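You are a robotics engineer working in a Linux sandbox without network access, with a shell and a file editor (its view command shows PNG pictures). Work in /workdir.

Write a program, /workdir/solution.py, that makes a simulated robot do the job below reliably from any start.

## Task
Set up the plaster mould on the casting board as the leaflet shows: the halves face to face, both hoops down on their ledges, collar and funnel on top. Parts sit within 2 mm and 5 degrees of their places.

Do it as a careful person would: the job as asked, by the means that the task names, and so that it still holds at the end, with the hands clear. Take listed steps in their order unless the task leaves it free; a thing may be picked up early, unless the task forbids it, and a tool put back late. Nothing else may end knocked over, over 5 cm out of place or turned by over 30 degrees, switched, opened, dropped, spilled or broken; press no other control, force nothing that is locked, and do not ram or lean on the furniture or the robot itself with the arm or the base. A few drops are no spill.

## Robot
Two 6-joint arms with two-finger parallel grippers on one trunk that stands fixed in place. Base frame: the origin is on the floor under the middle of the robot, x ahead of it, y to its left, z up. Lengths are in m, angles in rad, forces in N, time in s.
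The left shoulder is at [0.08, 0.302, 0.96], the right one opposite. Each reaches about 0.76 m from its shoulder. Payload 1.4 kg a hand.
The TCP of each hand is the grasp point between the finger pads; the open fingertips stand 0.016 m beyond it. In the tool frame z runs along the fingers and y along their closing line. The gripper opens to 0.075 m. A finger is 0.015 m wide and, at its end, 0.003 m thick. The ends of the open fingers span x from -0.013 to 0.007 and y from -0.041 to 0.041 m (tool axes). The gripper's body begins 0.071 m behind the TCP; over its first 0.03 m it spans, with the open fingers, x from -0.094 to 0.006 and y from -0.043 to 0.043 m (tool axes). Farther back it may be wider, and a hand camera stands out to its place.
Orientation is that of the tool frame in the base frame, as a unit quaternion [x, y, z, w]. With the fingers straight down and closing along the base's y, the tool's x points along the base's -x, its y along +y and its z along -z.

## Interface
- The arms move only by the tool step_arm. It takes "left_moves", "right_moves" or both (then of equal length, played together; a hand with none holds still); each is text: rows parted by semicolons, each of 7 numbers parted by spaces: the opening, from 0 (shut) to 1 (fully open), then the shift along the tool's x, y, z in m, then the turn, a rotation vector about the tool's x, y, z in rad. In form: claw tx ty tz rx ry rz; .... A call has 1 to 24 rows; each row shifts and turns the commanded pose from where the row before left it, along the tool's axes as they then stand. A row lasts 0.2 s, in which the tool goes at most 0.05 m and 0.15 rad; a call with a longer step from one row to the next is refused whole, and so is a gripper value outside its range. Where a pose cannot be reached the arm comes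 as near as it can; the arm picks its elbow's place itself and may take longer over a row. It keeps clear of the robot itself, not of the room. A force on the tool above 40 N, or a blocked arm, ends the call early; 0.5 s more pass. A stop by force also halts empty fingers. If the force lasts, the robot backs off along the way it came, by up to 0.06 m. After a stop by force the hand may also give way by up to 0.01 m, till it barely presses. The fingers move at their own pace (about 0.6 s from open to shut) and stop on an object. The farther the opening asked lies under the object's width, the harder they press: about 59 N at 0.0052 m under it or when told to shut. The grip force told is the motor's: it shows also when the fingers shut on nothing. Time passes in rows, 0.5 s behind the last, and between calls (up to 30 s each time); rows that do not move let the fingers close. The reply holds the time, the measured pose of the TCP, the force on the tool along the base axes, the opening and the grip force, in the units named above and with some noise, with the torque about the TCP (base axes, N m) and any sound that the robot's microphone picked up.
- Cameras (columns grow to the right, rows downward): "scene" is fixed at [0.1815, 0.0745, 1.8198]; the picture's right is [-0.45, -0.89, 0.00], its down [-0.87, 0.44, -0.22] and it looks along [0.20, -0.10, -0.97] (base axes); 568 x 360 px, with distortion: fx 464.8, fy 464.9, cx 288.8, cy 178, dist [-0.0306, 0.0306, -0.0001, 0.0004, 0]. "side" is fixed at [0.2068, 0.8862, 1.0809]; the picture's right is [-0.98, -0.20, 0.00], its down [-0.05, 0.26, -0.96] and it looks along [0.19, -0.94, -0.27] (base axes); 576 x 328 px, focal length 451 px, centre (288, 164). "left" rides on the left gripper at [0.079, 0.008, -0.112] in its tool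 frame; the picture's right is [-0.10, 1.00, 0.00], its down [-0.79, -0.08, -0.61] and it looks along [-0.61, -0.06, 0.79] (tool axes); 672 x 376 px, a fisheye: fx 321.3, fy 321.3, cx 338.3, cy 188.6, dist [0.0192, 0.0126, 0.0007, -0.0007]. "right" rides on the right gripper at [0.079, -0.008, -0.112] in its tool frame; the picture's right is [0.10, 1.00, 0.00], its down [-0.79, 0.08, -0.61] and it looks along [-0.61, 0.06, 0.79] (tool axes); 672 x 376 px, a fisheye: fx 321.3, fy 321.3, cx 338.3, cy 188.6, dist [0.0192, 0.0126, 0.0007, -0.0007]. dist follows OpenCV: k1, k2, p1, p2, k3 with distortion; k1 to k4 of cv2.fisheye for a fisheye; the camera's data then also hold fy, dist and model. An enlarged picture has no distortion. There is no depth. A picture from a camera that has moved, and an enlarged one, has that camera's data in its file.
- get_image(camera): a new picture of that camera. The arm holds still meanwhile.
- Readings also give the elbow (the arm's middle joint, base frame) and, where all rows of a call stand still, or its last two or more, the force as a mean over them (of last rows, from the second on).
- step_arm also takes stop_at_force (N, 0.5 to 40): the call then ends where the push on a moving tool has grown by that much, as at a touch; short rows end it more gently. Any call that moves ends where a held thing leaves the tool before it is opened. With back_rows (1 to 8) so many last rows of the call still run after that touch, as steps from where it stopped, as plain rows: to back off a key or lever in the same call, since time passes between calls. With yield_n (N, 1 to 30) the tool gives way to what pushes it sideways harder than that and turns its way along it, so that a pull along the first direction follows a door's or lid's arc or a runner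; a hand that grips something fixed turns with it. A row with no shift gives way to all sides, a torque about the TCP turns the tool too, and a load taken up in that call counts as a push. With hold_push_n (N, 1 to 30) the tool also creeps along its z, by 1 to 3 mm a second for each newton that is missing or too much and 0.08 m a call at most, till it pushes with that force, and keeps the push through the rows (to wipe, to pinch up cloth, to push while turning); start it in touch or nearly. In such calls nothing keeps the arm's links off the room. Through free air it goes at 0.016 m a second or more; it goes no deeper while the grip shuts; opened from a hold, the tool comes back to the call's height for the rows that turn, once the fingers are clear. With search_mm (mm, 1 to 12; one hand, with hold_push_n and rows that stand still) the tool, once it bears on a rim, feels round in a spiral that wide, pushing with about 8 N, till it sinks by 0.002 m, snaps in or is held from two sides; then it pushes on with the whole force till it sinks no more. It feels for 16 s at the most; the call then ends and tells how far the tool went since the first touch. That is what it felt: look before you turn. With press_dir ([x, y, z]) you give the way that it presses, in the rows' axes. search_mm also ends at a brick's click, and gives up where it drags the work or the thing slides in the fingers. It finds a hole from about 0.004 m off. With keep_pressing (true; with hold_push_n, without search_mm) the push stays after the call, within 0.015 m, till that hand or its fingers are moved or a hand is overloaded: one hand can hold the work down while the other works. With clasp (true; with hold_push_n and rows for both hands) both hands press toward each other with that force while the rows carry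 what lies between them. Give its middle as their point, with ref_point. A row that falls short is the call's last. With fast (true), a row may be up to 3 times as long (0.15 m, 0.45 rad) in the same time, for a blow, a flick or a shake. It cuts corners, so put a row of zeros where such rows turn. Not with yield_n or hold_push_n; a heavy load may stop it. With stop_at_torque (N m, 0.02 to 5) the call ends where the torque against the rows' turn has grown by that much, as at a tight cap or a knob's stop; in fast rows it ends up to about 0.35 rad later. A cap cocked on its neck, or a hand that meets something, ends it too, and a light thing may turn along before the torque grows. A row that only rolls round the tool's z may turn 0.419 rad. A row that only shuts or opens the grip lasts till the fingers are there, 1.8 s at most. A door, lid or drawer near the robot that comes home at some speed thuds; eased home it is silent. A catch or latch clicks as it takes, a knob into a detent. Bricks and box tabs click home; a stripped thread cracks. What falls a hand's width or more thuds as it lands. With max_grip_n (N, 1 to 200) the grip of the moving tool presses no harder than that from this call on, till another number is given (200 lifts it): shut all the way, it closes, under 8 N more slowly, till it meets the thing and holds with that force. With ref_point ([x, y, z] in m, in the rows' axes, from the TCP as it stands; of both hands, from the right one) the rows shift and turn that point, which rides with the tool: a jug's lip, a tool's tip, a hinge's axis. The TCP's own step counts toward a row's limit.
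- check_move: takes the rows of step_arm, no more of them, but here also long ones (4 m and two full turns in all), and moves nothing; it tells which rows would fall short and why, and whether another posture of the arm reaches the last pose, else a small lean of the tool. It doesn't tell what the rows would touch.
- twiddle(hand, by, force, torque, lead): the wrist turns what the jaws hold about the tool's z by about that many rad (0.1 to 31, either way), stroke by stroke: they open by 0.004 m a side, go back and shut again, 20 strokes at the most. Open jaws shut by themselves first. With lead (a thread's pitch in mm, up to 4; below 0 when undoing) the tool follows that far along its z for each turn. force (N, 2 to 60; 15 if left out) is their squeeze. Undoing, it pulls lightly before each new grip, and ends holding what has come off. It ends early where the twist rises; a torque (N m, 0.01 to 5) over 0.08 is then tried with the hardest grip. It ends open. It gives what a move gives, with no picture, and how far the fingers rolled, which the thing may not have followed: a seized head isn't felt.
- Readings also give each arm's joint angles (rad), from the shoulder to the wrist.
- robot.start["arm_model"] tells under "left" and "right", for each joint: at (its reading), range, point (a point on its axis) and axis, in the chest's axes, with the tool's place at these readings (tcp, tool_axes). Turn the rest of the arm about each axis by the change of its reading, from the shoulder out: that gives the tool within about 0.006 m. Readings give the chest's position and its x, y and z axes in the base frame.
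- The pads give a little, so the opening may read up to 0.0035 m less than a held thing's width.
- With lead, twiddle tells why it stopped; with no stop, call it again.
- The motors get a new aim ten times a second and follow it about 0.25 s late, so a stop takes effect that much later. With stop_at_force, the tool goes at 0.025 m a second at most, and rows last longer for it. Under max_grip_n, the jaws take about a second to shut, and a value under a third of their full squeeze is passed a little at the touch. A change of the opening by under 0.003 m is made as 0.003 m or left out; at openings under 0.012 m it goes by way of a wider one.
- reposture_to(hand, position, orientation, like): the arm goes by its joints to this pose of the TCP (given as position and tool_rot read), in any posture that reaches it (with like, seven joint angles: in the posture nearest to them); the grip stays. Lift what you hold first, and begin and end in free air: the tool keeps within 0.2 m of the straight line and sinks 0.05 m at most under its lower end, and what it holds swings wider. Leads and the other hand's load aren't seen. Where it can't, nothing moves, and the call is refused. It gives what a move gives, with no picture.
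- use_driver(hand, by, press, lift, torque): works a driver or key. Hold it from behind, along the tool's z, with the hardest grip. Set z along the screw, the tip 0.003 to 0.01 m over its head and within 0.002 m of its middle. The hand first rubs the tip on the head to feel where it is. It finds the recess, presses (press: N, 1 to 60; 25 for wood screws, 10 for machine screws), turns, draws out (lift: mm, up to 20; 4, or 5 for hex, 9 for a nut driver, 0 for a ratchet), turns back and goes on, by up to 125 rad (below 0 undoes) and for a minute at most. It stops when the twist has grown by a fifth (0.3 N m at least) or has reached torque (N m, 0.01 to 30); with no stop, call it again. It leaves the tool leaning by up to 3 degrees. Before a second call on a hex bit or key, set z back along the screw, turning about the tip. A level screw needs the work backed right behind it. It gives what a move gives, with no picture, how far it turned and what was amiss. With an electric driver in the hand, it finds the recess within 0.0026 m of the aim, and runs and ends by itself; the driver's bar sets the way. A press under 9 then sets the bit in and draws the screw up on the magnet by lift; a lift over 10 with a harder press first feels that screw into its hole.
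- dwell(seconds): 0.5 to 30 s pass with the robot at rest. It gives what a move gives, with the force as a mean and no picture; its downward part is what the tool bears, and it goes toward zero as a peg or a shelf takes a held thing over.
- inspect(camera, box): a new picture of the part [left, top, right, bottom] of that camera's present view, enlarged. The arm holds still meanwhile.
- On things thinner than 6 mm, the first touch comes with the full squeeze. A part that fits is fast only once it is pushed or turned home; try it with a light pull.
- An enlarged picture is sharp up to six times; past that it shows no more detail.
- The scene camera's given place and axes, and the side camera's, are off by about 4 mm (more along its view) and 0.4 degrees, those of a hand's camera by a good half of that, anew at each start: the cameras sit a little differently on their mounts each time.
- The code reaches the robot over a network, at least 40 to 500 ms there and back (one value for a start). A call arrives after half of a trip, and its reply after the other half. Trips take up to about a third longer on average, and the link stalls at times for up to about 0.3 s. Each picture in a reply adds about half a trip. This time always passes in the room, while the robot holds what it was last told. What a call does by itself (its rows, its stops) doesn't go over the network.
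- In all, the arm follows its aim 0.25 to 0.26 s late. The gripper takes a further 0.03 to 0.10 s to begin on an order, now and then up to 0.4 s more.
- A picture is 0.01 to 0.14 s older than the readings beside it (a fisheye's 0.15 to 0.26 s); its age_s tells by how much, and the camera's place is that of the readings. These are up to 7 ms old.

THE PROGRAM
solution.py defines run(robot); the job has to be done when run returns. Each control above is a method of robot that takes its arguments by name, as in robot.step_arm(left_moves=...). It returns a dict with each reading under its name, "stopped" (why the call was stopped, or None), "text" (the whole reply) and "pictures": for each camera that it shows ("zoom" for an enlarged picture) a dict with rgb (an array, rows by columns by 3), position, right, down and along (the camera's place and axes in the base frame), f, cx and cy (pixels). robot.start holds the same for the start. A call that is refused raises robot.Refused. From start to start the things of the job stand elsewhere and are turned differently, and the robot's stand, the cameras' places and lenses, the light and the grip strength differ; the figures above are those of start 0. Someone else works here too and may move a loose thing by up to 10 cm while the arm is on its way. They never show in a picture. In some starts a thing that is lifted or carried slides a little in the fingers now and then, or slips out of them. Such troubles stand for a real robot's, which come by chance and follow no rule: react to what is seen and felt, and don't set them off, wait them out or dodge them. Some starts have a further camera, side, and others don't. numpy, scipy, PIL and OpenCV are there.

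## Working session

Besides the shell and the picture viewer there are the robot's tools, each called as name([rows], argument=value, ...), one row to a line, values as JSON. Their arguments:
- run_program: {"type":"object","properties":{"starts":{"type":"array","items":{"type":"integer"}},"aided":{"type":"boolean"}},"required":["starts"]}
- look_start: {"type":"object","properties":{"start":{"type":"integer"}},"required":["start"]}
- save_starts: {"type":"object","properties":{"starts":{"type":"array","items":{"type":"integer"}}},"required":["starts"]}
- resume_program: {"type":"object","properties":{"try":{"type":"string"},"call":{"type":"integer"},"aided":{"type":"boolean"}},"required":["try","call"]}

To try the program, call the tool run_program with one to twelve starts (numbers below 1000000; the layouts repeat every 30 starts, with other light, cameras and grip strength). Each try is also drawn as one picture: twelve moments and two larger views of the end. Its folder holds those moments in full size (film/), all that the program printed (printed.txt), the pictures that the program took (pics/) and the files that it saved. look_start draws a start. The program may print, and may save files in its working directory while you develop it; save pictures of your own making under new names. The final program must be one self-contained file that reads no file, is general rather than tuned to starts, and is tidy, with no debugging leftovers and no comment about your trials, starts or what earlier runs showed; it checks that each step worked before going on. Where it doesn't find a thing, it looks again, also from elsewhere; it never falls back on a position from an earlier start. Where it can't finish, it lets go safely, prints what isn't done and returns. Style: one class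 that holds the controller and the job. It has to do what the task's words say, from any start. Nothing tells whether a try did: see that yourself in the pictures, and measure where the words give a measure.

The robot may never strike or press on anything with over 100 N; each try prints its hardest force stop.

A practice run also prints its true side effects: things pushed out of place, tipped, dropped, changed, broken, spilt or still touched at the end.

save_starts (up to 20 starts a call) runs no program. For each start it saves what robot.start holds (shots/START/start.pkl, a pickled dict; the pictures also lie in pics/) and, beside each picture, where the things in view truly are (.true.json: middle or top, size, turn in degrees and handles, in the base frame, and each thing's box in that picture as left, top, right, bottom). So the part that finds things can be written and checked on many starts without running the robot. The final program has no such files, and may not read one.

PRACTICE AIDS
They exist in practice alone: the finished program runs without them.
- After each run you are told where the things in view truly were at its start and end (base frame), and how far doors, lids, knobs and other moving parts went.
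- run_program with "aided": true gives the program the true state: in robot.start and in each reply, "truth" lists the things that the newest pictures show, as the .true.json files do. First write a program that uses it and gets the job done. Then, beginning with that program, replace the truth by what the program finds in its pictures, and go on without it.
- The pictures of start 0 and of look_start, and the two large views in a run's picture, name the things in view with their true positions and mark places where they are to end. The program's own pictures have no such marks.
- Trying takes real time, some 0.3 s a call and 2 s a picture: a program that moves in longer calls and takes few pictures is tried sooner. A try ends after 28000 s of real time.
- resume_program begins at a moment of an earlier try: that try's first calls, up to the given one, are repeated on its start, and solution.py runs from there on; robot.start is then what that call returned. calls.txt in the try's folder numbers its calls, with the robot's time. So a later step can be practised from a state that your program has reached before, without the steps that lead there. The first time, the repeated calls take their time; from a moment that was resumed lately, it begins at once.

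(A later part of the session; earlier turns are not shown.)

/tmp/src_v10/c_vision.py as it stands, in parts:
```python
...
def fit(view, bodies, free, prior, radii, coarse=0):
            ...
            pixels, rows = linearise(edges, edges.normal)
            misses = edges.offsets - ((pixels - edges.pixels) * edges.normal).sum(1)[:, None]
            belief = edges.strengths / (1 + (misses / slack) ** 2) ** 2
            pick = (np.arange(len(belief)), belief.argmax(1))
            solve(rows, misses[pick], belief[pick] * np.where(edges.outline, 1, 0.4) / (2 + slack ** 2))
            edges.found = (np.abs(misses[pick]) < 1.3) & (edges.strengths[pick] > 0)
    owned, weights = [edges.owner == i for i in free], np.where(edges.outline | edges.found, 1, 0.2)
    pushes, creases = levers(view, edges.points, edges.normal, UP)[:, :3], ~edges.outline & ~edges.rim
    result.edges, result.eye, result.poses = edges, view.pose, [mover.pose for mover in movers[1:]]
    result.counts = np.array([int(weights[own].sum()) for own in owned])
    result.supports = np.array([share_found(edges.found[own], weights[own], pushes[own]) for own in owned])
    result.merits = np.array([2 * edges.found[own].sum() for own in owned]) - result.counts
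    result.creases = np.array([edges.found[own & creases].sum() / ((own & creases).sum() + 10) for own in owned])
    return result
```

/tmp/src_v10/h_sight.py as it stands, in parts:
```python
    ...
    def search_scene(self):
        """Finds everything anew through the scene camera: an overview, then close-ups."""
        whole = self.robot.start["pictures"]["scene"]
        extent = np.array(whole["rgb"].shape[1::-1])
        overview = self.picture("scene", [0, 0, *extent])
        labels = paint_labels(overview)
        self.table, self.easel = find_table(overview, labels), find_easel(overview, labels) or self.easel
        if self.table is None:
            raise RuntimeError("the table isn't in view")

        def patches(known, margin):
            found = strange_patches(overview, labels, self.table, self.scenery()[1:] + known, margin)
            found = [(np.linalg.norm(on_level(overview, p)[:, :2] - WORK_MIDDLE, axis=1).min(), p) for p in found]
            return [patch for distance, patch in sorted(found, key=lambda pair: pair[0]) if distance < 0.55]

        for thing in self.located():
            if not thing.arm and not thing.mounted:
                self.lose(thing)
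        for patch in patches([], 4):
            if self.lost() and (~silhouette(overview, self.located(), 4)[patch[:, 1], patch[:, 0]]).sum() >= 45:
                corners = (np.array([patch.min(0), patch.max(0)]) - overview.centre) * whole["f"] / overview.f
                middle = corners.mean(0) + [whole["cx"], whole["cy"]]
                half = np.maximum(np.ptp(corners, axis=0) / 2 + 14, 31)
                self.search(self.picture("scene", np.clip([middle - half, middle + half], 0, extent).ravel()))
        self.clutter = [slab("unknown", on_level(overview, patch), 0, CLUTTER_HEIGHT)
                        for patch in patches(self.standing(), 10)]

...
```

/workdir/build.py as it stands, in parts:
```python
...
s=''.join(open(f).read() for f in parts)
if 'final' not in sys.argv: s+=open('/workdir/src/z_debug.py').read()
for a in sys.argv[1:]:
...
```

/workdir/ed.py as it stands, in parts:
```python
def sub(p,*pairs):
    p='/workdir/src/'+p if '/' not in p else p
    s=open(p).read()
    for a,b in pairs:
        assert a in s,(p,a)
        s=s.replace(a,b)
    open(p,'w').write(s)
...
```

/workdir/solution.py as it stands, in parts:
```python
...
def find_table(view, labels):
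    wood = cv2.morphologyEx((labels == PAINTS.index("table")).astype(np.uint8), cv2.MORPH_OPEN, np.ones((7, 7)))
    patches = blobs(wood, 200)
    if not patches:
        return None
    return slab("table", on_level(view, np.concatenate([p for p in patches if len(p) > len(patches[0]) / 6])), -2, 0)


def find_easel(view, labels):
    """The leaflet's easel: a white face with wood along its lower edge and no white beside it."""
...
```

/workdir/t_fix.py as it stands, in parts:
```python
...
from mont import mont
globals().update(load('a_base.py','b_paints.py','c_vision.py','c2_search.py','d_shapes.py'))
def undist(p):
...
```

```bash
cd /workdir && python3 - <<'E'
from ed import *
sub('c_vision.py', ("""    result.edges, result.eye, result.poses = edges, view.pose, [mover.pose for mover in movers[1:]]
""", """    result.eye, result.poses = view.pose, [mover.pose for mover in movers[1:]]
"""))
sub('h_sight.py', ("""        self.table, self.easel = find_table(overview, labels), find_easel(overview, labels) or self.easel
""", """        self.table = find_table(overview, labels) or self.table
        self.easel = find_easel(overview, labels) or self.easel
"""))
s=open('build.py').read()
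s=s.replace("if 'final' not in sys.argv: s+=open('/workdir/src/z_debug.py').read()",
"if 'final' not in sys.argv: s=s.replace('    result.eye, result.poses =','    result.edges = edges\\n    result.eye, result.poses =')+open('/workdir/src/z_debug.py').read()")
open('build.py','w').write(s)
E
python3 build.py && grep -c "result.edges" solution.py; python3 build.py final && grep -c "result.edges" solution.py; tail -32 solution.py; cp solution.py /tmp/solution_final_a.py; md5sum solution.py
```

```text
2117 lines
1
1950 lines
0
        self.attempt(self.let_go, arm, HOVER)
        self.fallen.add(thing.kind)
        self.lose(thing)

    def attempt(self, step, *arguments):
        try:
            step(*arguments)
        except (RuntimeError, ValueError, self.robot.Refused) as trouble:
            print(f"Trouble: {trouble}.")
            return False
        return True

    def run(self):
        setbacks = 0
        for _ in range(MOST_MOVES):
            if not self.undone() or setbacks > MOST_SETBACKS:
                break
            if not self.attempt(self.advance):
                setbacks += 1 + 2 * bool(self.lost())
                self.attempt(self.draw_back)
        for arm in self.arms:
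            for _ in range(3):
                if arm.thing and not self.attempt(self.deliver, arm, None):
                    self.attempt(self.draw_back)
            if arm.thing:
                self.attempt(self.abandon, arm)
            self.attempt(self.park, arm)
        print("Not set up: " + ", ".join(self.undone()) + "." if self.undone() else "The mould is set up.")


def run(robot):
    MouldJob(robot).run()
8a609fcb77628cc862ecbaf91038b4f2  solution.py
```

run_program(starts=[195])

```text
start 195: the program ran to its end; ended at 406 s after 293 calls; force stops 0; side effects: none; picture: runs/056_start195/film.png
truly, at the start (base frame, m): casting board middle [0.469, -0.075, 0.763], turned -159.0 degrees; plaster mould foot middle [0.337, 0.194, 0.763], turned 75.0 degrees; plaster mould half middle [0.381, -0.32, 0.793], turned -84.0 degrees; plaster mould half middle [0.319, 0.038, 0.793], turned -156.0 degrees; blue mould hoop middle [0.522, 0.079, 0.757], turned -128.0 degrees; red mould hoop middle [0.474, 0.227, 0.757], turned -57.0 degrees; plaster mould collar middle [0.474, -0.213, 0.76], turned 152.0 degrees; yellow funnel middle [0.321, -0.151, 0.781], turned -54.0 degrees; funnel holder middle [0.321, -0.151, 0.76], turned -54.0 degrees; plaster mould leaflet middle [0.702, 0.039, 0.883], turned -89.0 degrees
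truly, at the end (base frame, m): casting board middle [0.469, -0.075, 0.763], turned -160.0 degrees; plaster mould foot middle [0.47, -0.076, 0.783], turned 20.0 degrees; plaster mould half middle [0.492, -0.067, 0.833], turned 20.0 degrees; plaster mould half middle [0.447, -0.084, 0.833], turned -160.0 degrees; blue mould hoop middle [0.469, -0.076, 0.815], turned -160.0 degrees; red mould hoop middle [0.469, -0.075, 0.849], turned 20.0 degrees; plaster mould collar middle [0.469, -0.075, 0.88], turned -159.0 degrees; yellow funnel middle [0.469, -0.075, 0.9], turned 19.0 degrees
Trouble: the half isn't where it was.
The mould is set up.
```

run_program(starts=[196,197,198,199,200,201,202,203,204,205,206,207])

```text
start 196: the program ran to its end; ended at 614 s after 421 calls; force stops 0; side effects: none; picture: runs/057_start196/film.png
truly, at the start (base frame, m): casting board middle [0.467, 0.018, 0.763], turned 177.0 degrees; plaster mould foot middle [0.348, 0.187, 0.763], turned 44.0 degrees; plaster mould half middle [0.369, -0.268, 0.793], turned -104.0 degrees; plaster mould half middle [0.571, -0.25, 0.793], turned -156.0 degrees; blue mould hoop middle [0.483, 0.205, 0.757], turned -87.0 degrees; red mould hoop middle [0.595, 0.179, 0.757], turned 4.0 degrees; plaster mould collar middle [0.46, -0.249, 0.76], turned -109.0 degrees; yellow funnel middle [0.435, -0.111, 0.781], turned -66.0 degrees; funnel holder middle [0.435, -0.111, 0.76], turned -66.0 degrees
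truly, at the end (base frame, m): casting board middle [0.467, 0.018, 0.763], turned 177.0 degrees; plaster mould foot middle [0.467, 0.018, 0.783], turned 177.0 degrees; plaster mould half middle [0.443, 0.019, 0.833], turned 177.0 degrees; plaster mould half middle [0.491, 0.016, 0.833], turned -3.0 degrees; blue mould hoop middle [0.466, 0.018, 0.815], turned -3.0 degrees; red mould hoop middle [0.466, 0.017, 0.849], turned -3.0 degrees; plaster mould collar middle [0.466, 0.018, 0.88], turned 177.0 degrees; yellow funnel middle [0.466, 0.019, 0.9], turned -50.0 degrees
Trouble: the left arm stopped short: stopped in row 8 (left hand): the held thing left the tool; the commanded pose is now the measured one.
Trouble: the half caught on its way down.
The mould is set up.

start 197: the program ran to its end; ended at 516 s after 352 calls; force stops 0; side effects: none; picture: runs/057_start197/film.png
truly, at the start (base frame, m): casting board middle [0.375, 0.049, 0.763], turned -109.0 degrees; plaster mould foot middle [0.277, 0.257, 0.763], turned -97.0 degrees; plaster mould half middle [0.482, -0.091, 0.793], turned -167.0 degrees; plaster mould half middle [0.381, -0.172, 0.793], turned -80.0 degrees; blue mould hoop middle [0.367, 0.23, 0.757], turned -86.0 degrees; red mould hoop middle [0.482, 0.314, 0.757], turned -164.0 degrees; plaster mould collar middle [0.25, -0.009, 0.76], turned -87.0 degrees; yellow funnel middle [0.277, -0.12, 0.781], turned -78.0 degrees; funnel holder middle [0.277, -0.12, 0.76], turned -78.0 degrees; plaster mould leaflet middle [0.704, 0.062, 0.883], turned -75.0 degrees; brass thumb nut middle [0.52, 0.567, 0.757], turned 90.0 degrees
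truly, at the end (base frame, m): casting board middle [0.375, 0.049, 0.763], turned -109.0 degrees; plaster mould foot middle [0.375, 0.048, 0.783], turned 71.0 degrees; plaster mould half middle [0.382, 0.071, 0.833], turned 71.0 degrees; plaster mould half middle [0.367, 0.026, 0.833], turned -109.0 degrees; blue mould hoop middle [0.375, 0.049, 0.815], turned -109.0 degrees; red mould hoop middle [0.375, 0.049, 0.849], turned 71.0 degrees; plaster mould collar middle [0.375, 0.048, 0.88], turned -109.0 degrees; yellow funnel middle [0.376, 0.048, 0.9], turned -48.0 degrees; brass thumb nut middle [0.52, 0.567, 0.757], turned 90.0 degrees
Trouble: the half isn't where it was.
Trouble: the half caught on its way down.
The mould is set up.

start 198: the program ran to its end; ended at 783 s after 511 calls; force stops 0; side effects: none; picture: runs/057_start198/film.png
truly, at the start (base frame, m): casting board middle [0.606, 0.14, 0.763], turned -70.0 degrees; plaster mould foot middle [0.517, 0.457, 0.763], turned -73.0 degrees; plaster mould half middle [0.468, 0.094, 0.793], turned -179.0 degrees; plaster mould half middle [0.566, -0.004, 0.793], turned -19.0 degrees; blue mould hoop middle [0.583, 0.331, 0.757], turned -93.0 degrees; red mould hoop middle [0.425, 0.239, 0.757], turned 99.0 degrees; plaster mould collar middle [0.476, -0.127, 0.76], turned 131.0 degrees; yellow funnel middle [0.418, 0.001, 0.781], turned -64.0 degrees; funnel holder middle [0.418, 0.001, 0.76], turned -64.0 degrees
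truly, at the end (base frame, m): casting board middle [0.606, 0.14, 0.763], turned -70.0 degrees; plaster mould foot middle [0.607, 0.14, 0.783], turned 110.0 degrees; plaster mould half middle [0.614, 0.118, 0.833], turned -70.0 degrees; plaster mould half middle [0.598, 0.163, 0.833], turned 110.0 degrees; blue mould hoop middle [0.606, 0.14, 0.815], turned 110.0 degrees; red mould hoop middle [0.606, 0.14, 0.849], turned 110.0 degrees; plaster mould collar middle [0.606, 0.141, 0.88], turned 110.0 degrees; yellow funnel middle [0.605, 0.141, 0.9], turned -70.0 degrees
Trouble: the left arm can't reach that far.
Trouble: the half isn't where it was.
Trouble: the left arm stopped short: stopped in row 9 (left hand): the held thing left the tool; the commanded pose is now the measured one.
Trouble: the left arm stopped short: stopped in row 7 (left hand): the held thing left the tool; the commanded pose is now the measured one.
The mould is set up.

start 199: the program ran to its end; ended at 512 s after 301 calls; force stops 0; side effects: none; picture: runs/057_start199/film.png
truly, at the start (base frame, m): casting board middle [0.383, 0.034, 0.763], turned -180.0 degrees; plaster mould foot middle [0.302, 0.183, 0.763], turned 150.0 degrees; plaster mould half middle [0.642, -0.262, 0.793], turned 55.0 degrees; plaster mould half middle [0.553, -0.179, 0.793], turned -167.0 degrees; blue mould hoop middle [0.445, 0.233, 0.757], turned 168.0 degrees; red mould hoop middle [0.57, 0.176, 0.757], turned 61.0 degrees; plaster mould collar middle [0.43, -0.212, 0.76], turned -104.0 degrees; yellow funnel middle [0.322, -0.133, 0.781], turned -106.0 degrees; funnel holder middle [0.322, -0.133, 0.76], turned -106.0 degrees
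truly, at the end (base frame, m): casting board middle [0.383, 0.034, 0.763], turned -180.0 degrees; plaster mould foot middle [0.383, 0.034, 0.783], turned 180.0 degrees; plaster mould half middle [0.407, 0.034, 0.833], turned 0.0 degrees; plaster mould half middle [0.359, 0.034, 0.833], turned -180.0 degrees; blue mould hoop middle [0.383, 0.034, 0.815], turned -180.0 degrees; red mould hoop middle [0.383, 0.034, 0.849], turned 0.0 degrees; plaster mould collar middle [0.383, 0.034, 0.88], turned -180.0 degrees; yellow funnel middle [0.383, 0.034, 0.9], turned 180.0 degrees
Trouble: the half isn't where it was.
The mould is set up.

start 200: the program ran to its end; ended at 519 s after 370 calls; force stops 0; side effects: none; picture: runs/057_start200/film.png
truly, at the start (base frame, m): casting board middle [0.466, 0.125, 0.763], turned -93.0 degrees; plaster mould foot middle [0.324, 0.368, 0.763], turned 89.0 degrees; plaster mould half middle [0.404, -0.13, 0.793], turned -88.0 degrees; plaster mould half middle [0.435, -0.01, 0.793], turned -139.0 degrees; blue mould hoop middle [0.552, 0.312, 0.757], turned 45.0 degrees; red mould hoop middle [0.338, 0.187, 0.757], turned -118.0 degrees; plaster mould collar middle [0.559, -0.03, 0.76], turned -153.0 degrees; yellow funnel middle [0.299, -0.013, 0.781], turned -101.0 degrees; funnel holder middle [0.299, -0.013, 0.76], turned -101.0 degrees
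truly, at the end (base frame, m): casting board middle [0.466, 0.125, 0.763], turned -93.0 degrees; plaster mould foot middle [0.466, 0.125, 0.783], turned -93.0 degrees; plaster mould half middle [0.467, 0.149, 0.833], turned 87.0 degrees; plaster mould half middle [0.465, 0.101, 0.833], turned -93.0 degrees; blue mould hoop middle [0.466, 0.125, 0.815], turned -93.0 degrees; red mould hoop middle [0.466, 0.125, 0.849], turned 87.0 degrees; plaster mould collar middle [0.467, 0.125, 0.88], turned -93.0 degrees; yellow funnel middle [0.467, 0.125, 0.9], turned -23.0 degrees
Trouble: the foot caught on its way down.
Trouble: the half caught on its way down.
Trouble: the blue caught on its way down.
The mould is set up.

start 201: the program ran to its end; ended at 516 s after 326 calls; force stops 0; side effects: none; picture: runs/057_start201/film.png
truly, at the start (base frame, m): casting board middle [0.494, 0.065, 0.763], turned -80.0 degrees; plaster mould foot middle [0.339, 0.32, 0.763], turned 70.0 degrees; plaster mould half middle [0.533, -0.172, 0.793], turned -38.0 degrees; plaster mould half middle [0.353, 0.056, 0.793], turned -125.0 degrees; blue mould hoop middle [0.494, 0.366, 0.757], turned 99.0 degrees; red mould hoop middle [0.528, 0.246, 0.757], turned -81.0 degrees; plaster mould collar middle [0.447, -0.083, 0.76], turned 78.0 degrees; yellow funnel middle [0.357, -0.088, 0.781], turned -110.0 degrees; funnel holder middle [0.357, -0.088, 0.76], turned -110.0 degrees
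truly, at the end (base frame, m): casting board middle [0.494, 0.065, 0.763], turned -80.0 degrees; plaster mould foot middle [0.494, 0.065, 0.783], turned -80.0 degrees; plaster mould half middle [0.491, 0.088, 0.833], turned 100.0 degrees; plaster mould half middle [0.499, 0.041, 0.833], turned -81.0 degrees; blue mould hoop middle [0.494, 0.065, 0.815], turned 99.0 degrees; red mould hoop middle [0.494, 0.065, 0.849], turned -81.0 degrees; plaster mould collar middle [0.494, 0.065, 0.88], turned 100.0 degrees; yellow funnel middle [0.494, 0.065, 0.9], turned -85.0 degrees
The mould is set up.

start 202: the program ran to its end; ended at 583 s after 408 calls; force stops 0; side effects: none; picture: runs/057_start202/film.png
truly, at the start (base frame, m): casting board middle [0.651, 0.073, 0.763], turned 5.0 degrees; plaster mould foot middle [0.475, 0.128, 0.763], turned -176.0 degrees; plaster mould half middle [0.464, 0.041, 0.793], turned -155.0 degrees; plaster mould half middle [0.623, -0.109, 0.793], turned -64.0 degrees; blue mould hoop middle [0.494, 0.296, 0.757], turned 156.0 degrees; red mould hoop middle [0.691, 0.268, 0.757], turned -142.0 degrees; plaster mould collar middle [0.524, -0.161, 0.76], turned 21.0 degrees; yellow funnel middle [0.484, -0.063, 0.781], turned -75.0 degrees; funnel holder middle [0.484, -0.063, 0.76], turned -75.0 degrees
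truly, at the end (base frame, m): casting board middle [0.651, 0.073, 0.763], turned 5.0 degrees; plaster mould foot middle [0.651, 0.074, 0.783], turned -175.0 degrees; plaster mould half middle [0.627, 0.071, 0.833], turned -175.0 degrees; plaster mould half middle [0.675, 0.075, 0.833], turned 5.0 degrees; blue mould hoop middle [0.651, 0.073, 0.815], turned -175.0 degrees; red mould hoop middle [0.651, 0.073, 0.849], turned -175.0 degrees; plaster mould collar middle [0.651, 0.073, 0.88], turned 5.0 degrees; yellow funnel middle [0.651, 0.073, 0.9], turned -56.0 degrees
Trouble: the foot isn't where it was.
The mould is set up.

start 203: the program ran to its end; ended at 504 s after 368 calls; force stops 0; side effects: none; picture: runs/057_start203/film.png
truly, at the start (base frame, m): casting board middle [0.425, -0.027, 0.763], turned -98.0 degrees; plaster mould foot middle [0.312, 0.147, 0.763], turned -109.0 degrees; plaster mould half middle [0.299, -0.004, 0.793], turned -159.0 degrees; plaster mould half middle [0.48, -0.207, 0.793], turned -157.0 degrees; blue mould hoop middle [0.412, 0.129, 0.757], turned -76.0 degrees; red mould hoop middle [0.513, 0.161, 0.757], turned -102.0 degrees; plaster mould collar middle [0.377, -0.262, 0.76], turned 82.0 degrees; yellow funnel middle [0.295, -0.161, 0.781], turned -89.0 degrees; funnel holder middle [0.295, -0.161, 0.76], turned -89.0 degrees; plaster mould leaflet middle [0.701, -0.057, 0.883], turned -92.0 degrees
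truly, at the end (base frame, m): casting board middle [0.425, -0.027, 0.763], turned -98.0 degrees; plaster mould foot middle [0.424, -0.026, 0.783], turned -98.0 degrees; plaster mould half middle [0.421, -0.05, 0.833], turned -98.0 degrees; plaster mould half middle [0.428, -0.003, 0.833], turned 82.0 degrees; blue mould hoop middle [0.424, -0.026, 0.815], turned -98.0 degrees; red mould hoop middle [0.424, -0.026, 0.849], turned 82.0 degrees; plaster mould collar middle [0.425, -0.027, 0.88], turned 82.0 degrees; yellow funnel middle [0.424, -0.027, 0.9], turned 1.0 degrees
Trouble: the foot couldn't be lined up.
Trouble: the red isn't where it was.
The mould is set up.

start 204: the program ran to its end; ended at 447 s after 303 calls; force stops 0; side effects: none; picture: runs/057_start204/film.png
truly, at the start (base frame, m): casting board middle [0.474, -0.043, 0.763], turned -163.0 degrees; plaster mould foot middle [0.395, 0.113, 0.763], turned -117.0 degrees; plaster mould half middle [0.313, -0.048, 0.793], turned -140.0 degrees; plaster mould half middle [0.504, -0.269, 0.793], turned 77.0 degrees; blue mould hoop middle [0.298, 0.157, 0.757], turned -90.0 degrees; red mould hoop middle [0.43, 0.27, 0.757], turned 117.0 degrees; plaster mould collar middle [0.417, -0.275, 0.76], turned 105.0 degrees; yellow funnel middle [0.308, -0.198, 0.781], turned -112.0 degrees; funnel holder middle [0.308, -0.198, 0.76], turned -112.0 degrees
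truly, at the end (base frame, m): casting board middle [0.474, -0.043, 0.763], turned -163.0 degrees; plaster mould foot middle [0.474, -0.044, 0.783], turned 17.0 degrees; plaster mould half middle [0.451, -0.05, 0.833], turned -163.0 degrees; plaster mould half middle [0.497, -0.036, 0.833], turned 17.0 degrees; blue mould hoop middle [0.474, -0.043, 0.815], turned -163.0 degrees; red mould hoop middle [0.473, -0.043, 0.849], turned -163.0 degrees; plaster mould collar middle [0.474, -0.043, 0.88], turned -163.0 degrees; yellow funnel middle [0.474, -0.043, 0.9], turned -13.0 degrees
The mould is set up.

start 205: the program ran to its end; ended at 514 s after 325 calls; force stops 0; side effects: none; picture: runs/057_start205/film.png
truly, at the start (base frame, m): casting board middle [0.36, -0.059, 0.763], turned -138.0 degrees; plaster mould foot middle [0.544, 0.127, 0.763], turned 54.0 degrees; plaster mould half middle [0.558, -0.236, 0.793], turned -178.0 degrees; plaster mould half middle [0.455, -0.207, 0.793], turned 118.0 degrees; blue mould hoop middle [0.346, 0.134, 0.757], turned -113.0 degrees; red mould hoop middle [0.525, -0.029, 0.757], turned 12.0 degrees; plaster mould collar middle [0.317, -0.319, 0.76], turned -39.0 degrees; yellow funnel middle [0.365, -0.222, 0.781], turned -77.0 degrees; funnel holder middle [0.365, -0.222, 0.76], turned -77.0 degrees
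truly, at the end (base frame, m): casting board middle [0.36, -0.059, 0.763], turned -138.0 degrees; plaster mould foot middle [0.359, -0.059, 0.783], turned -138.0 degrees; plaster mould half middle [0.341, -0.075, 0.833], turned -138.0 degrees; plaster mould half middle [0.377, -0.044, 0.833], turned 42.0 degrees; blue mould hoop middle [0.359, -0.059, 0.815], turned -138.0 degrees; red mould hoop middle [0.36, -0.059, 0.849], turned 42.0 degrees; plaster mould collar middle [0.359, -0.059, 0.88], turned 42.0 degrees; yellow funnel middle [0.359, -0.059, 0.9], turned -125.0 degrees; funnel holder middle [0.364, -0.222, 0.76], turned -77.0 degrees
The mould is set up.

start 206: the program ran to its end; ended at 511 s after 380 calls; force stops 0; side effects: none; picture: runs/057_start206/film.png
truly, at the start (base frame, m): casting board middle [0.534, 0.084, 0.763], turned 6.0 degrees; plaster mould foot middle [0.365, 0.23, 0.763], turned 23.0 degrees; plaster mould half middle [0.564, -0.076, 0.793], turned 99.0 degrees; plaster mould half middle [0.353, 0.043, 0.793], turned 69.0 degrees; blue mould hoop middle [0.566, 0.243, 0.757], turned -99.0 degrees; red mould hoop middle [0.587, 0.361, 0.757], turned 98.0 degrees; plaster mould collar middle [0.43, -0.177, 0.76], turned 179.0 degrees; yellow funnel middle [0.352, -0.05, 0.781], turned -77.0 degrees
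truly, at the end (base frame, m): casting board middle [0.534, 0.084, 0.763], turned 6.0 degrees; plaster mould foot middle [0.535, 0.083, 0.783], turned 6.0 degrees; plaster mould half middle [0.558, 0.086, 0.833], turned 6.0 degrees; plaster mould half middle [0.511, 0.081, 0.833], turned -174.0 degrees; blue mould hoop middle [0.535, 0.083, 0.815], turned 6.0 degrees; red mould hoop middle [0.534, 0.083, 0.849], turned -174.0 degrees; plaster mould collar middle [0.535, 0.083, 0.88], turned -174.0 degrees; yellow funnel middle [0.534, 0.083, 0.9], turned -49.0 degrees
Trouble: the foot isn't where it was.
The mould is set up.

start 207: the program ran to its end; ended at 529 s after 395 calls; force stops 0; side effects: none; picture: runs/057_start207/film.png
truly, at the start (base frame, m): casting board middle [0.434, -0.004, 0.763], turned 5.0 degrees; plaster mould foot middle [0.322, 0.275, 0.763], turned -13.0 degrees; plaster mould half middle [0.4, -0.231, 0.793], turned -60.0 degrees; plaster mould half middle [0.577, -0.277, 0.793], turned 3.0 degrees; blue mould hoop middle [0.273, 0.154, 0.757], turned -83.0 degrees; red mould hoop middle [0.461, 0.178, 0.757], turned 71.0 degrees; plaster mould collar middle [0.266, 0.02, 0.76], turned 57.0 degrees; yellow funnel middle [0.252, -0.183, 0.781], turned -89.0 degrees; funnel holder middle [0.252, -0.183, 0.76], turned -89.0 degrees; plaster mould leaflet middle [0.694, 0.027, 0.883], turned -83.0 degrees
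truly, at the end (base frame, m): casting board middle [0.434, -0.004, 0.763], turned 4.0 degrees; plaster mould foot middle [0.434, -0.005, 0.783], turned 4.0 degrees; plaster mould half middle [0.458, -0.003, 0.833], turned 4.0 degrees; plaster mould half middle [0.41, -0.007, 0.833], turned -176.0 degrees; blue mould hoop middle [0.434, -0.005, 0.815], turned -176.0 degrees; red mould hoop middle [0.434, -0.005, 0.849], turned 4.0 degrees; plaster mould collar middle [0.434, -0.005, 0.88], turned -176.0 degrees; yellow funnel middle [0.434, -0.005, 0.9], turned -147.0 degrees; brass thumb nut middle [0.52, 0.517, 0.757], turned 90.0 degrees
Trouble: the foot caught on its way down.
Trouble: the blue caught on its way down.
The mould is set up.
```

View /workdir/runs/057_start198/film.png

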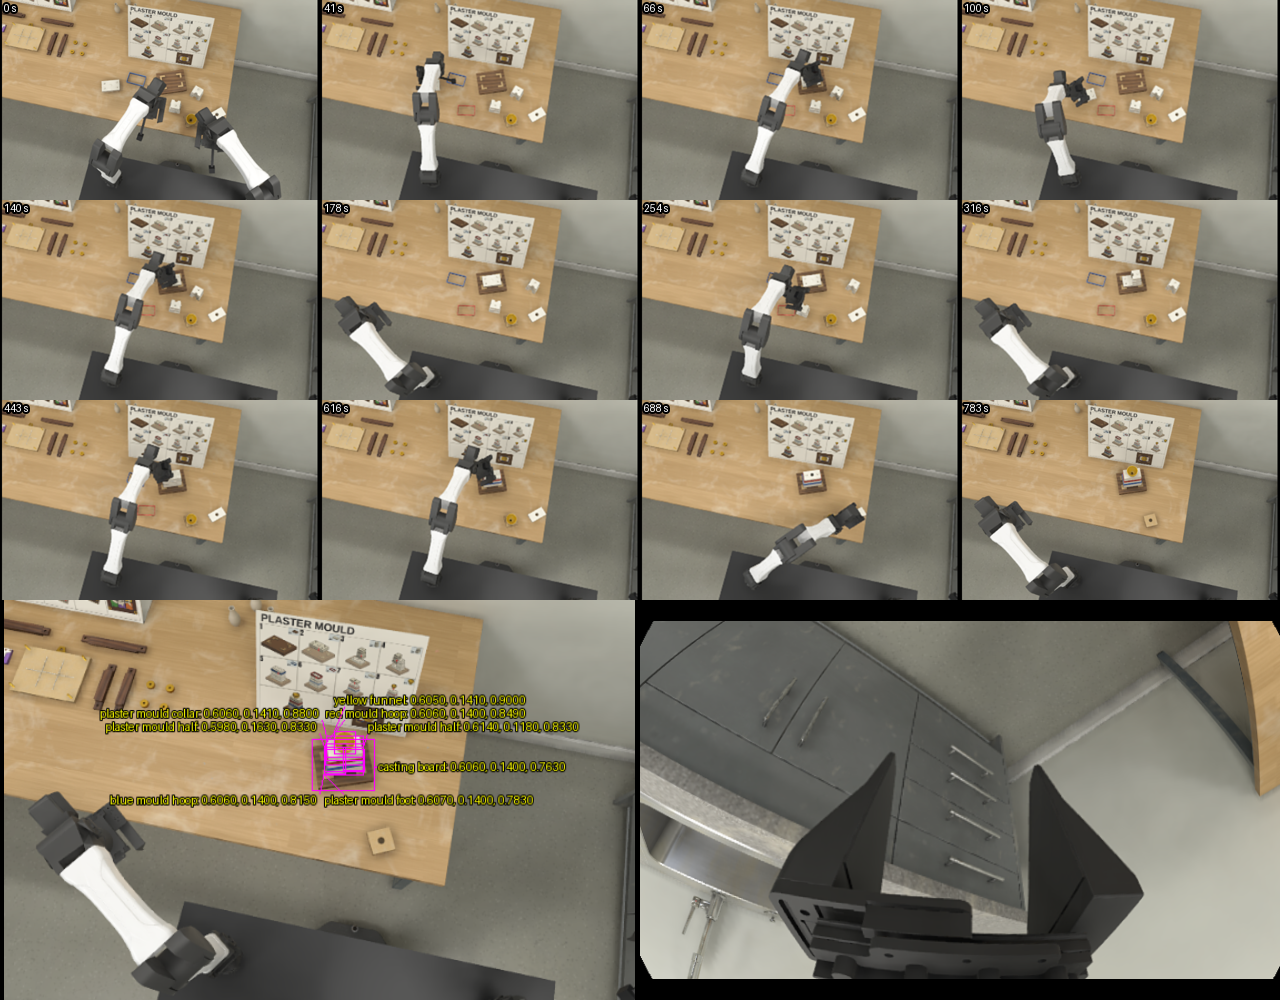

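run_program(starts=[208,209,210,211,212,213,214,215,216,217,218,219])

```text
start 208: the program ran to its end; ended at 505 s after 371 calls; force stops 0; side effects: none; picture: runs/058_start208/film.png
truly, at the start (base frame, m): casting board middle [0.521, -0.079, 0.763], turned -86.0 degrees; plaster mould foot middle [0.418, 0.088, 0.763], turned 97.0 degrees; plaster mould half middle [0.422, -0.323, 0.793], turned 53.0 degrees; plaster mould half middle [0.627, -0.24, 0.793], turned -3.0 degrees; blue mould hoop middle [0.548, 0.187, 0.757], turned 19.0 degrees; red mould hoop middle [0.592, 0.089, 0.757], turned -165.0 degrees; plaster mould collar middle [0.539, -0.269, 0.76], turned -88.0 degrees; yellow funnel middle [0.404, -0.192, 0.781], turned -82.0 degrees; funnel holder middle [0.404, -0.192, 0.76], turned -82.0 degrees; brass thumb nut middle [0.67, 0.467, 0.757], turned 90.0 degrees
truly, at the end (base frame, m): casting board middle [0.521, -0.079, 0.763], turned -86.0 degrees; plaster mould foot middle [0.521, -0.079, 0.783], turned 94.0 degrees; plaster mould half middle [0.519, -0.055, 0.833], turned 94.0 degrees; plaster mould half middle [0.522, -0.103, 0.833], turned -86.0 degrees; blue mould hoop middle [0.521, -0.079, 0.815], turned -86.0 degrees; red mould hoop middle [0.521, -0.079, 0.849], turned 94.0 degrees; plaster mould collar middle [0.521, -0.079, 0.88], turned -86.0 degrees; yellow funnel middle [0.52, -0.08, 0.9], turned 0.0 degrees
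Trouble: the blue caught on its way down.
The mould is set up.

start 209: the program ran to its end; ended at 556 s after 414 calls; force stops 0; side effects: none; picture: runs/058_start209/film.png
truly, at the start (base frame, m): casting board middle [0.389, 0.044, 0.763], turned -124.0 degrees; plaster mould foot middle [0.439, 0.336, 0.763], turned 113.0 degrees; plaster mould half middle [0.516, -0.111, 0.793], turned -91.0 degrees; plaster mould half middle [0.491, -0.208, 0.793], turned 97.0 degrees; blue mould hoop middle [0.466, 0.215, 0.757], turned -91.0 degrees; red mould hoop middle [0.552, 0.096, 0.757], turned -93.0 degrees; plaster mould collar middle [0.387, -0.207, 0.76], turned 145.0 degrees; yellow funnel middle [0.41, -0.11, 0.781], turned -106.0 degrees; funnel holder middle [0.41, -0.11, 0.76], turned -106.0 degrees
truly, at the end (base frame, m): casting board middle [0.389, 0.044, 0.763], turned -124.0 degrees; plaster mould foot middle [0.388, 0.044, 0.783], turned 56.0 degrees; plaster mould half middle [0.401, 0.065, 0.833], turned 56.0 degrees; plaster mould half middle [0.375, 0.024, 0.833], turned -124.0 degrees; blue mould hoop middle [0.388, 0.045, 0.815], turned 56.0 degrees; red mould hoop middle [0.389, 0.045, 0.849], turned -124.0 degrees; plaster mould collar middle [0.388, 0.044, 0.88], turned -124.0 degrees; yellow funnel middle [0.388, 0.044, 0.9], turned -35.0 degrees
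Trouble: the half caught on its way down.
Trouble: the half caught on its way down.
Trouble: the half couldn't be lined up.
The mould is set up.

start 210: the program ran to its end; ended at 568 s after 414 calls; force stops 0; side effects: none; picture: runs/058_start210/film.png
truly, at the start (base frame, m): casting board middle [0.44, 0.13, 0.763], turned -90.0 degrees; plaster mould foot middle [0.302, 0.095, 0.763], turned -19.0 degrees; plaster mould half middle [0.555, 0.213, 0.793], turned 57.0 degrees; plaster mould half middle [0.556, -0.019, 0.793], turned -53.0 degrees; blue mould hoop middle [0.308, 0.292, 0.757], turned -67.0 degrees; red mould hoop middle [0.565, 0.352, 0.757], turned -82.0 degrees; plaster mould collar middle [0.427, -0.03, 0.76], turned 154.0 degrees; yellow funnel middle [0.299, -0.016, 0.781], turned -105.0 degrees; funnel holder middle [0.299, -0.016, 0.76], turned -105.0 degrees
truly, at the end (base frame, m): casting board middle [0.44, 0.13, 0.763], turned -90.0 degrees; plaster mould foot middle [0.44, 0.13, 0.783], turned -90.0 degrees; plaster mould half middle [0.44, 0.106, 0.833], turned -90.0 degrees; plaster mould half middle [0.44, 0.154, 0.833], turned 90.0 degrees; blue mould hoop middle [0.44, 0.13, 0.815], turned -90.0 degrees; red mould hoop middle [0.44, 0.13, 0.849], turned 90.0 degrees; plaster mould collar middle [0.44, 0.13, 0.88], turned 90.0 degrees; yellow funnel middle [0.44, 0.13, 0.9], turned -46.0 degrees
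Trouble: the right arm stopped short: stopped in row 6 (right hand): the held thing left the tool; the commanded pose is now the measured one.
Trouble: the left arm stopped short: stopped in row 5 (left hand): the held thing left the tool; the commanded pose is now the measured one.
Trouble: the funnel caught on its way down.
The mould is set up.

start 211: the program ran to its end; ended at 1093 s after 630 calls; force stops 0; side effects: none; picture: runs/058_start211/film.png
truly, at the start (base frame, m): casting board middle [0.475, 0.056, 0.763], turned -44.0 degrees; plaster mould foot middle [0.217, 0.155, 0.763], turned 121.0 degrees; plaster mould half middle [0.34, 0.026, 0.793], turned 122.0 degrees; plaster mould half middle [0.631, 0.071, 0.793], turned -151.0 degrees; blue mould hoop middle [0.354, 0.161, 0.757], turned -37.0 degrees; red mould hoop middle [0.45, 0.232, 0.757], turned 27.0 degrees; plaster mould collar middle [0.576, -0.155, 0.76], turned 70.0 degrees; yellow funnel middle [0.456, -0.08, 0.781], turned -37.0 degrees; funnel holder middle [0.456, -0.08, 0.76], turned -37.0 degrees; plaster mould leaflet middle [0.668, 0.285, 0.883], turned -42.0 degrees
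truly, at the end (base frame, m): casting board middle [0.475, 0.056, 0.763], turned -44.0 degrees; plaster mould foot middle [0.475, 0.056, 0.783], turned 135.0 degrees; plaster mould half middle [0.458, 0.073, 0.833], turned 135.0 degrees; plaster mould half middle [0.492, 0.039, 0.833], turned -45.0 degrees; blue mould hoop middle [0.475, 0.057, 0.815], turned -45.0 degrees; red mould hoop middle [0.475, 0.056, 0.849], turned -45.0 degrees; plaster mould collar middle [0.124, -0.1, 0.069], turned -126.0 degrees; yellow funnel middle [0.456, -0.08, 0.781], turned -37.0 degrees; brass thumb nut middle [0.179, 0.556, 0.757], turned 135.0 degrees; brass thumb nut middle [0.221, 0.599, 0.757], turned 135.0 degrees; short frame rail middle [0.111, 0.667, 0.757], turned -135.0 degrees; short frame rail middle [0.066, 0.712, 0.757], turned 45.0 degrees; unfired bud vase middle [0.488, 0.686, 0.788], turned -45.0 degrees; long frame rail middle [0.151, 0.815, 0.757], turned 135.0 degrees
Trouble: the half isn't where it was.
Trouble: the left arm stopped short: stopped in row 5 (left hand): the held thing left the tool; the commanded pose is now the measured one.
Trouble: the left arm stopped short: stopped in row 7 (left hand): the held thing left the tool; the commanded pose is now the measured one.
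Trouble: the collar doesn't show on the mould.
Trouble: the collar can't be found.
Trouble: the collar doesn't show on the mould.
Trouble: the collar can't be found.
Trouble: the collar doesn't show on the mould.
Trouble: the collar can't be found.
Trouble: the collar doesn't show on the mould.
Trouble: the collar can't be found.
Trouble: no arm can bring the collar to its seat.
Trouble: the collar doesn't show on the mould.
Trouble: the collar can't be found.
Trouble: the collar doesn't show on the mould.
Trouble: the collar can't be found.
Not set up: collar, funnel.

start 212: the program ran to its end; ended at 547 s after 363 calls; force stops 0; side effects: none; picture: runs/058_start212/film.png
truly, at the start (base frame, m): casting board middle [0.487, 0.174, 0.763], turned -89.0 degrees; plaster mould foot middle [0.356, 0.103, 0.763], turned -129.0 degrees; plaster mould half middle [0.546, 0.025, 0.793], turned -33.0 degrees; plaster mould half middle [0.516, -0.09, 0.793], turned -62.0 degrees; blue mould hoop middle [0.531, 0.403, 0.757], turned 11.0 degrees; red mould hoop middle [0.605, 0.184, 0.757], turned -92.0 degrees; plaster mould collar middle [0.389, -0.118, 0.76], turned -74.0 degrees; yellow funnel middle [0.363, -0.016, 0.781], turned -96.0 degrees; funnel holder middle [0.363, -0.016, 0.76], turned -96.0 degrees
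truly, at the end (base frame, m): casting board middle [0.487, 0.174, 0.763], turned -89.0 degrees; plaster mould foot middle [0.487, 0.174, 0.783], turned 91.0 degrees; plaster mould half middle [0.487, 0.15, 0.833], turned -89.0 degrees; plaster mould half middle [0.486, 0.197, 0.833], turned 91.0 degrees; blue mould hoop middle [0.486, 0.174, 0.815], turned -90.0 degrees; red mould hoop middle [0.487, 0.174, 0.849], turned 91.0 degrees; plaster mould collar middle [0.487, 0.173, 0.88], turned -89.0 degrees; yellow funnel middle [0.487, 0.173, 0.9], turned -67.0 degrees
The mould is set up.

start 213: the program ran to its end; ended at 488 s after 355 calls; force stops 0; side effects: none; picture: runs/058_start213/film.png
truly, at the start (base frame, m): casting board middle [0.482, -0.064, 0.763], turned 15.0 degrees; plaster mould foot middle [0.351, 0.171, 0.763], turned 41.0 degrees; plaster mould half middle [0.547, -0.2, 0.793], turned 84.0 degrees; plaster mould half middle [0.626, -0.26, 0.793], turned 19.0 degrees; blue mould hoop middle [0.484, 0.134, 0.757], turned -67.0 degrees; red mould hoop middle [0.605, 0.105, 0.757], turned -157.0 degrees; plaster mould collar middle [0.454, -0.209, 0.76], turned -122.0 degrees; yellow funnel middle [0.349, -0.228, 0.781], turned -99.0 degrees; funnel holder middle [0.349, -0.228, 0.76], turned -99.0 degrees
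truly, at the end (base frame, m): casting board middle [0.482, -0.064, 0.763], turned 15.0 degrees; plaster mould foot middle [0.481, -0.065, 0.783], turned 15.0 degrees; plaster mould half middle [0.505, -0.058, 0.833], turned 15.0 degrees; plaster mould half middle [0.458, -0.07, 0.833], turned -165.0 degrees; blue mould hoop middle [0.481, -0.064, 0.815], turned 15.0 degrees; red mould hoop middle [0.481, -0.064, 0.849], turned -166.0 degrees; plaster mould collar middle [0.481, -0.064, 0.88], turned -165.0 degrees; yellow funnel middle [0.482, -0.064, 0.9], turned -173.0 degrees; funnel holder middle [0.35, -0.228, 0.76], turned -99.0 degrees
Trouble: the funnel caught on its way down.
The mould is set up.

start 214: the program ran to its end; ended at 494 s after 356 calls; force stops 0; side effects: none; picture: runs/058_start214/film.png
truly, at the start (base frame, m): casting board middle [0.548, 0.007, 0.763], turned -167.0 degrees; plaster mould foot middle [0.362, 0.182, 0.763], turned -137.0 degrees; plaster mould half middle [0.456, -0.137, 0.793], turned 171.0 degrees; plaster mould half middle [0.588, -0.163, 0.793], turned -37.0 degrees; blue mould hoop middle [0.526, 0.161, 0.757], turned -91.0 degrees; red mould hoop middle [0.587, 0.357, 0.757], turned -169.0 degrees; plaster mould collar middle [0.35, 0.077, 0.76], turned 7.0 degrees; yellow funnel middle [0.398, -0.012, 0.781], turned -104.0 degrees; funnel holder middle [0.398, -0.012, 0.76], turned -104.0 degrees
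truly, at the end (base frame, m): casting board middle [0.548, 0.007, 0.763], turned -167.0 degrees; plaster mould foot middle [0.548, 0.007, 0.783], turned -167.0 degrees; plaster mould half middle [0.525, 0.002, 0.833], turned -167.0 degrees; plaster mould half middle [0.571, 0.013, 0.833], turned 13.0 degrees; blue mould hoop middle [0.547, 0.008, 0.815], turned 13.0 degrees; red mould hoop middle [0.547, 0.008, 0.849], turned -167.0 degrees; plaster mould collar middle [0.548, 0.007, 0.88], turned 13.0 degrees; yellow funnel middle [0.548, 0.007, 0.9], turned -54.0 degrees
Trouble: the foot caught on its way down.
Trouble: the red caught on its way down.
The mould is set up.

start 215: the program ran to its end; ended at 669 s after 443 calls; force stops 0; side effects: none; picture: runs/058_start215/film.png
truly, at the start (base frame, m): casting board middle [0.589, -0.026, 0.763], turned 31.0 degrees; plaster mould foot middle [0.414, 0.038, 0.763], turned -36.0 degrees; plaster mould half middle [0.388, -0.221, 0.793], turned 56.0 degrees; plaster mould half middle [0.687, -0.174, 0.793], turned -93.0 degrees; blue mould hoop middle [0.52, 0.24, 0.757], turned 87.0 degrees; red mould hoop middle [0.635, 0.14, 0.757], turned 117.0 degrees; plaster mould collar middle [0.488, -0.214, 0.76], turned -131.0 degrees; yellow funnel middle [0.442, -0.069, 0.781], turned -79.0 degrees; funnel holder middle [0.442, -0.069, 0.76], turned -79.0 degrees
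truly, at the end (base frame, m): casting board middle [0.589, -0.026, 0.763], turned 31.0 degrees; plaster mould foot middle [0.59, -0.025, 0.783], turned 31.0 degrees; plaster mould half middle [0.611, -0.013, 0.833], turned 31.0 degrees; plaster mould half middle [0.569, -0.037, 0.833], turned -149.0 degrees; blue mould hoop middle [0.589, -0.025, 0.815], turned 31.0 degrees; red mould hoop middle [0.589, -0.025, 0.849], turned -149.0 degrees; plaster mould collar middle [0.589, -0.025, 0.88], turned -149.0 degrees; yellow funnel middle [0.589, -0.025, 0.9], turned -138.0 degrees
Trouble: the blue caught on its way down.
The mould is set up.

start 216: the program ran to its end; ended at 494 s after 394 calls; force stops 0; side effects: none; picture: runs/058_start216/film.png
truly, at the start (base frame, m): casting board middle [0.486, 0.052, 0.763], turned -89.0 degrees; plaster mould foot middle [0.641, 0.11, 0.763], turned -93.0 degrees; plaster mould half middle [0.35, 0.044, 0.793], turned -101.0 degrees; plaster mould half middle [0.588, -0.076, 0.793], turned 99.0 degrees; blue mould hoop middle [0.378, 0.2, 0.757], turned -89.0 degrees; red mould hoop middle [0.564, 0.345, 0.757], turned 5.0 degrees; plaster mould collar middle [0.489, -0.156, 0.76], turned 104.0 degrees; yellow funnel middle [0.355, -0.06, 0.781], turned -71.0 degrees; funnel holder middle [0.355, -0.06, 0.76], turned -71.0 degrees
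truly, at the end (base frame, m): casting board middle [0.486, 0.052, 0.763], turned -89.0 degrees; plaster mould foot middle [0.486, 0.052, 0.783], turned -89.0 degrees; plaster mould half middle [0.486, 0.028, 0.833], turned -90.0 degrees; plaster mould half middle [0.486, 0.076, 0.833], turned 90.0 degrees; blue mould hoop middle [0.486, 0.052, 0.815], turned -89.0 degrees; red mould hoop middle [0.486, 0.052, 0.849], turned -89.0 degrees; plaster mould collar middle [0.486, 0.052, 0.88], turned 90.0 degrees; yellow funnel middle [0.485, 0.053, 0.9], turned -52.0 degrees
Trouble: the blue caught on its way down.
Trouble: the red caught on its way down.
The mould is set up.

start 217: the program ran to its end; ended at 475 s after 348 calls; force stops 0; side effects: none; picture: runs/058_start217/film.png
truly, at the start (base frame, m): casting board middle [0.463, 0.023, 0.763], turned 17.0 degrees; plaster mould foot middle [0.523, 0.316, 0.763], turned 4.0 degrees; plaster mould half middle [0.66, -0.099, 0.793], turned 113.0 degrees; plaster mould half middle [0.396, -0.192, 0.793], turned 130.0 degrees; blue mould hoop middle [0.445, 0.176, 0.757], turned 128.0 degrees; red mould hoop middle [0.562, 0.176, 0.757], turned 113.0 degrees; plaster mould collar middle [0.54, -0.163, 0.76], turned 123.0 degrees; yellow funnel middle [0.433, -0.108, 0.781], turned -86.0 degrees; funnel holder middle [0.433, -0.108, 0.76], turned -86.0 degrees
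truly, at the end (base frame, m): casting board middle [0.463, 0.023, 0.763], turned 17.0 degrees; plaster mould foot middle [0.463, 0.023, 0.783], turned 17.0 degrees; plaster mould half middle [0.486, 0.03, 0.833], turned 17.0 degrees; plaster mould half middle [0.44, 0.017, 0.833], turned -163.0 degrees; blue mould hoop middle [0.463, 0.023, 0.815], turned -163.0 degrees; red mould hoop middle [0.462, 0.024, 0.849], turned -163.0 degrees; plaster mould collar middle [0.463, 0.023, 0.88], turned -163.0 degrees; yellow funnel middle [0.463, 0.024, 0.9], turned -25.0 degrees
The mould is set up.

start 218: the program ran to its end; ended at 649 s after 360 calls; force stops 0; side effects: none; picture: runs/058_start218/film.png
truly, at the start (base frame, m): casting board middle [0.498, 0.066, 0.763], turned -86.0 degrees; plaster mould foot middle [0.38, 0.277, 0.763], turned -72.0 degrees; plaster mould half middle [0.61, 0.074, 0.793], turned 8.0 degrees; plaster mould half middle [0.535, -0.143, 0.793], turned -158.0 degrees; blue mould hoop middle [0.487, 0.334, 0.757], turned 106.0 degrees; red mould hoop middle [0.6, 0.259, 0.757], turned -90.0 degrees; plaster mould collar middle [0.397, -0.146, 0.76], turned 178.0 degrees; yellow funnel middle [0.375, 0.075, 0.781], turned -56.0 degrees; funnel holder middle [0.375, 0.075, 0.76], turned -56.0 degrees
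truly, at the end (base frame, m): casting board middle [0.498, 0.066, 0.763], turned -86.0 degrees; plaster mould foot middle [0.499, 0.065, 0.783], turned -86.0 degrees; plaster mould half middle [0.5, 0.042, 0.833], turned -86.0 degrees; plaster mould half middle [0.497, 0.09, 0.833], turned 94.0 degrees; blue mould hoop middle [0.498, 0.066, 0.815], turned 94.0 degrees; red mould hoop middle [0.498, 0.066, 0.849], turned -86.0 degrees; plaster mould collar middle [0.498, 0.066, 0.88], turned 94.0 degrees; yellow funnel middle [0.498, 0.066, 0.9], turned 26.0 degrees
Trouble: the red caught on its way down.
The mould is set up.

start 219: the program ran to its end; ended at 486 s after 357 calls; force stops 0; side effects: none; picture: runs/058_start219/film.png
truly, at the start (base frame, m): casting board middle [0.396, 0.02, 0.763], turned -1.0 degrees; plaster mould foot middle [0.383, 0.23, 0.763], turned 103.0 degrees; plaster mould half middle [0.548, -0.076, 0.793], turned 117.0 degrees; plaster mould half middle [0.477, -0.211, 0.793], turned 109.0 degrees; blue mould hoop middle [0.525, 0.178, 0.757], turned -54.0 degrees; red mould hoop middle [0.565, 0.326, 0.757], turned 44.0 degrees; plaster mould collar middle [0.365, -0.197, 0.76], turned 17.0 degrees; yellow funnel middle [0.366, -0.1, 0.781], turned -114.0 degrees; funnel holder middle [0.366, -0.1, 0.76], turned -114.0 degrees
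truly, at the end (base frame, m): casting board middle [0.396, 0.02, 0.763], turned -1.0 degrees; plaster mould foot middle [0.395, 0.02, 0.783], turned 179.0 degrees; plaster mould half middle [0.372, 0.021, 0.833], turned 179.0 degrees; plaster mould half middle [0.42, 0.02, 0.833], turned -1.0 degrees; blue mould hoop middle [0.395, 0.02, 0.815], turned -1.0 degrees; red mould hoop middle [0.395, 0.02, 0.849], turned -1.0 degrees; plaster mould collar middle [0.395, 0.02, 0.88], turned -1.0 degrees; yellow funnel middle [0.395, 0.02, 0.9], turned -179.0 degrees
Trouble: the blue caught on its way down.
The mould is set up.
```

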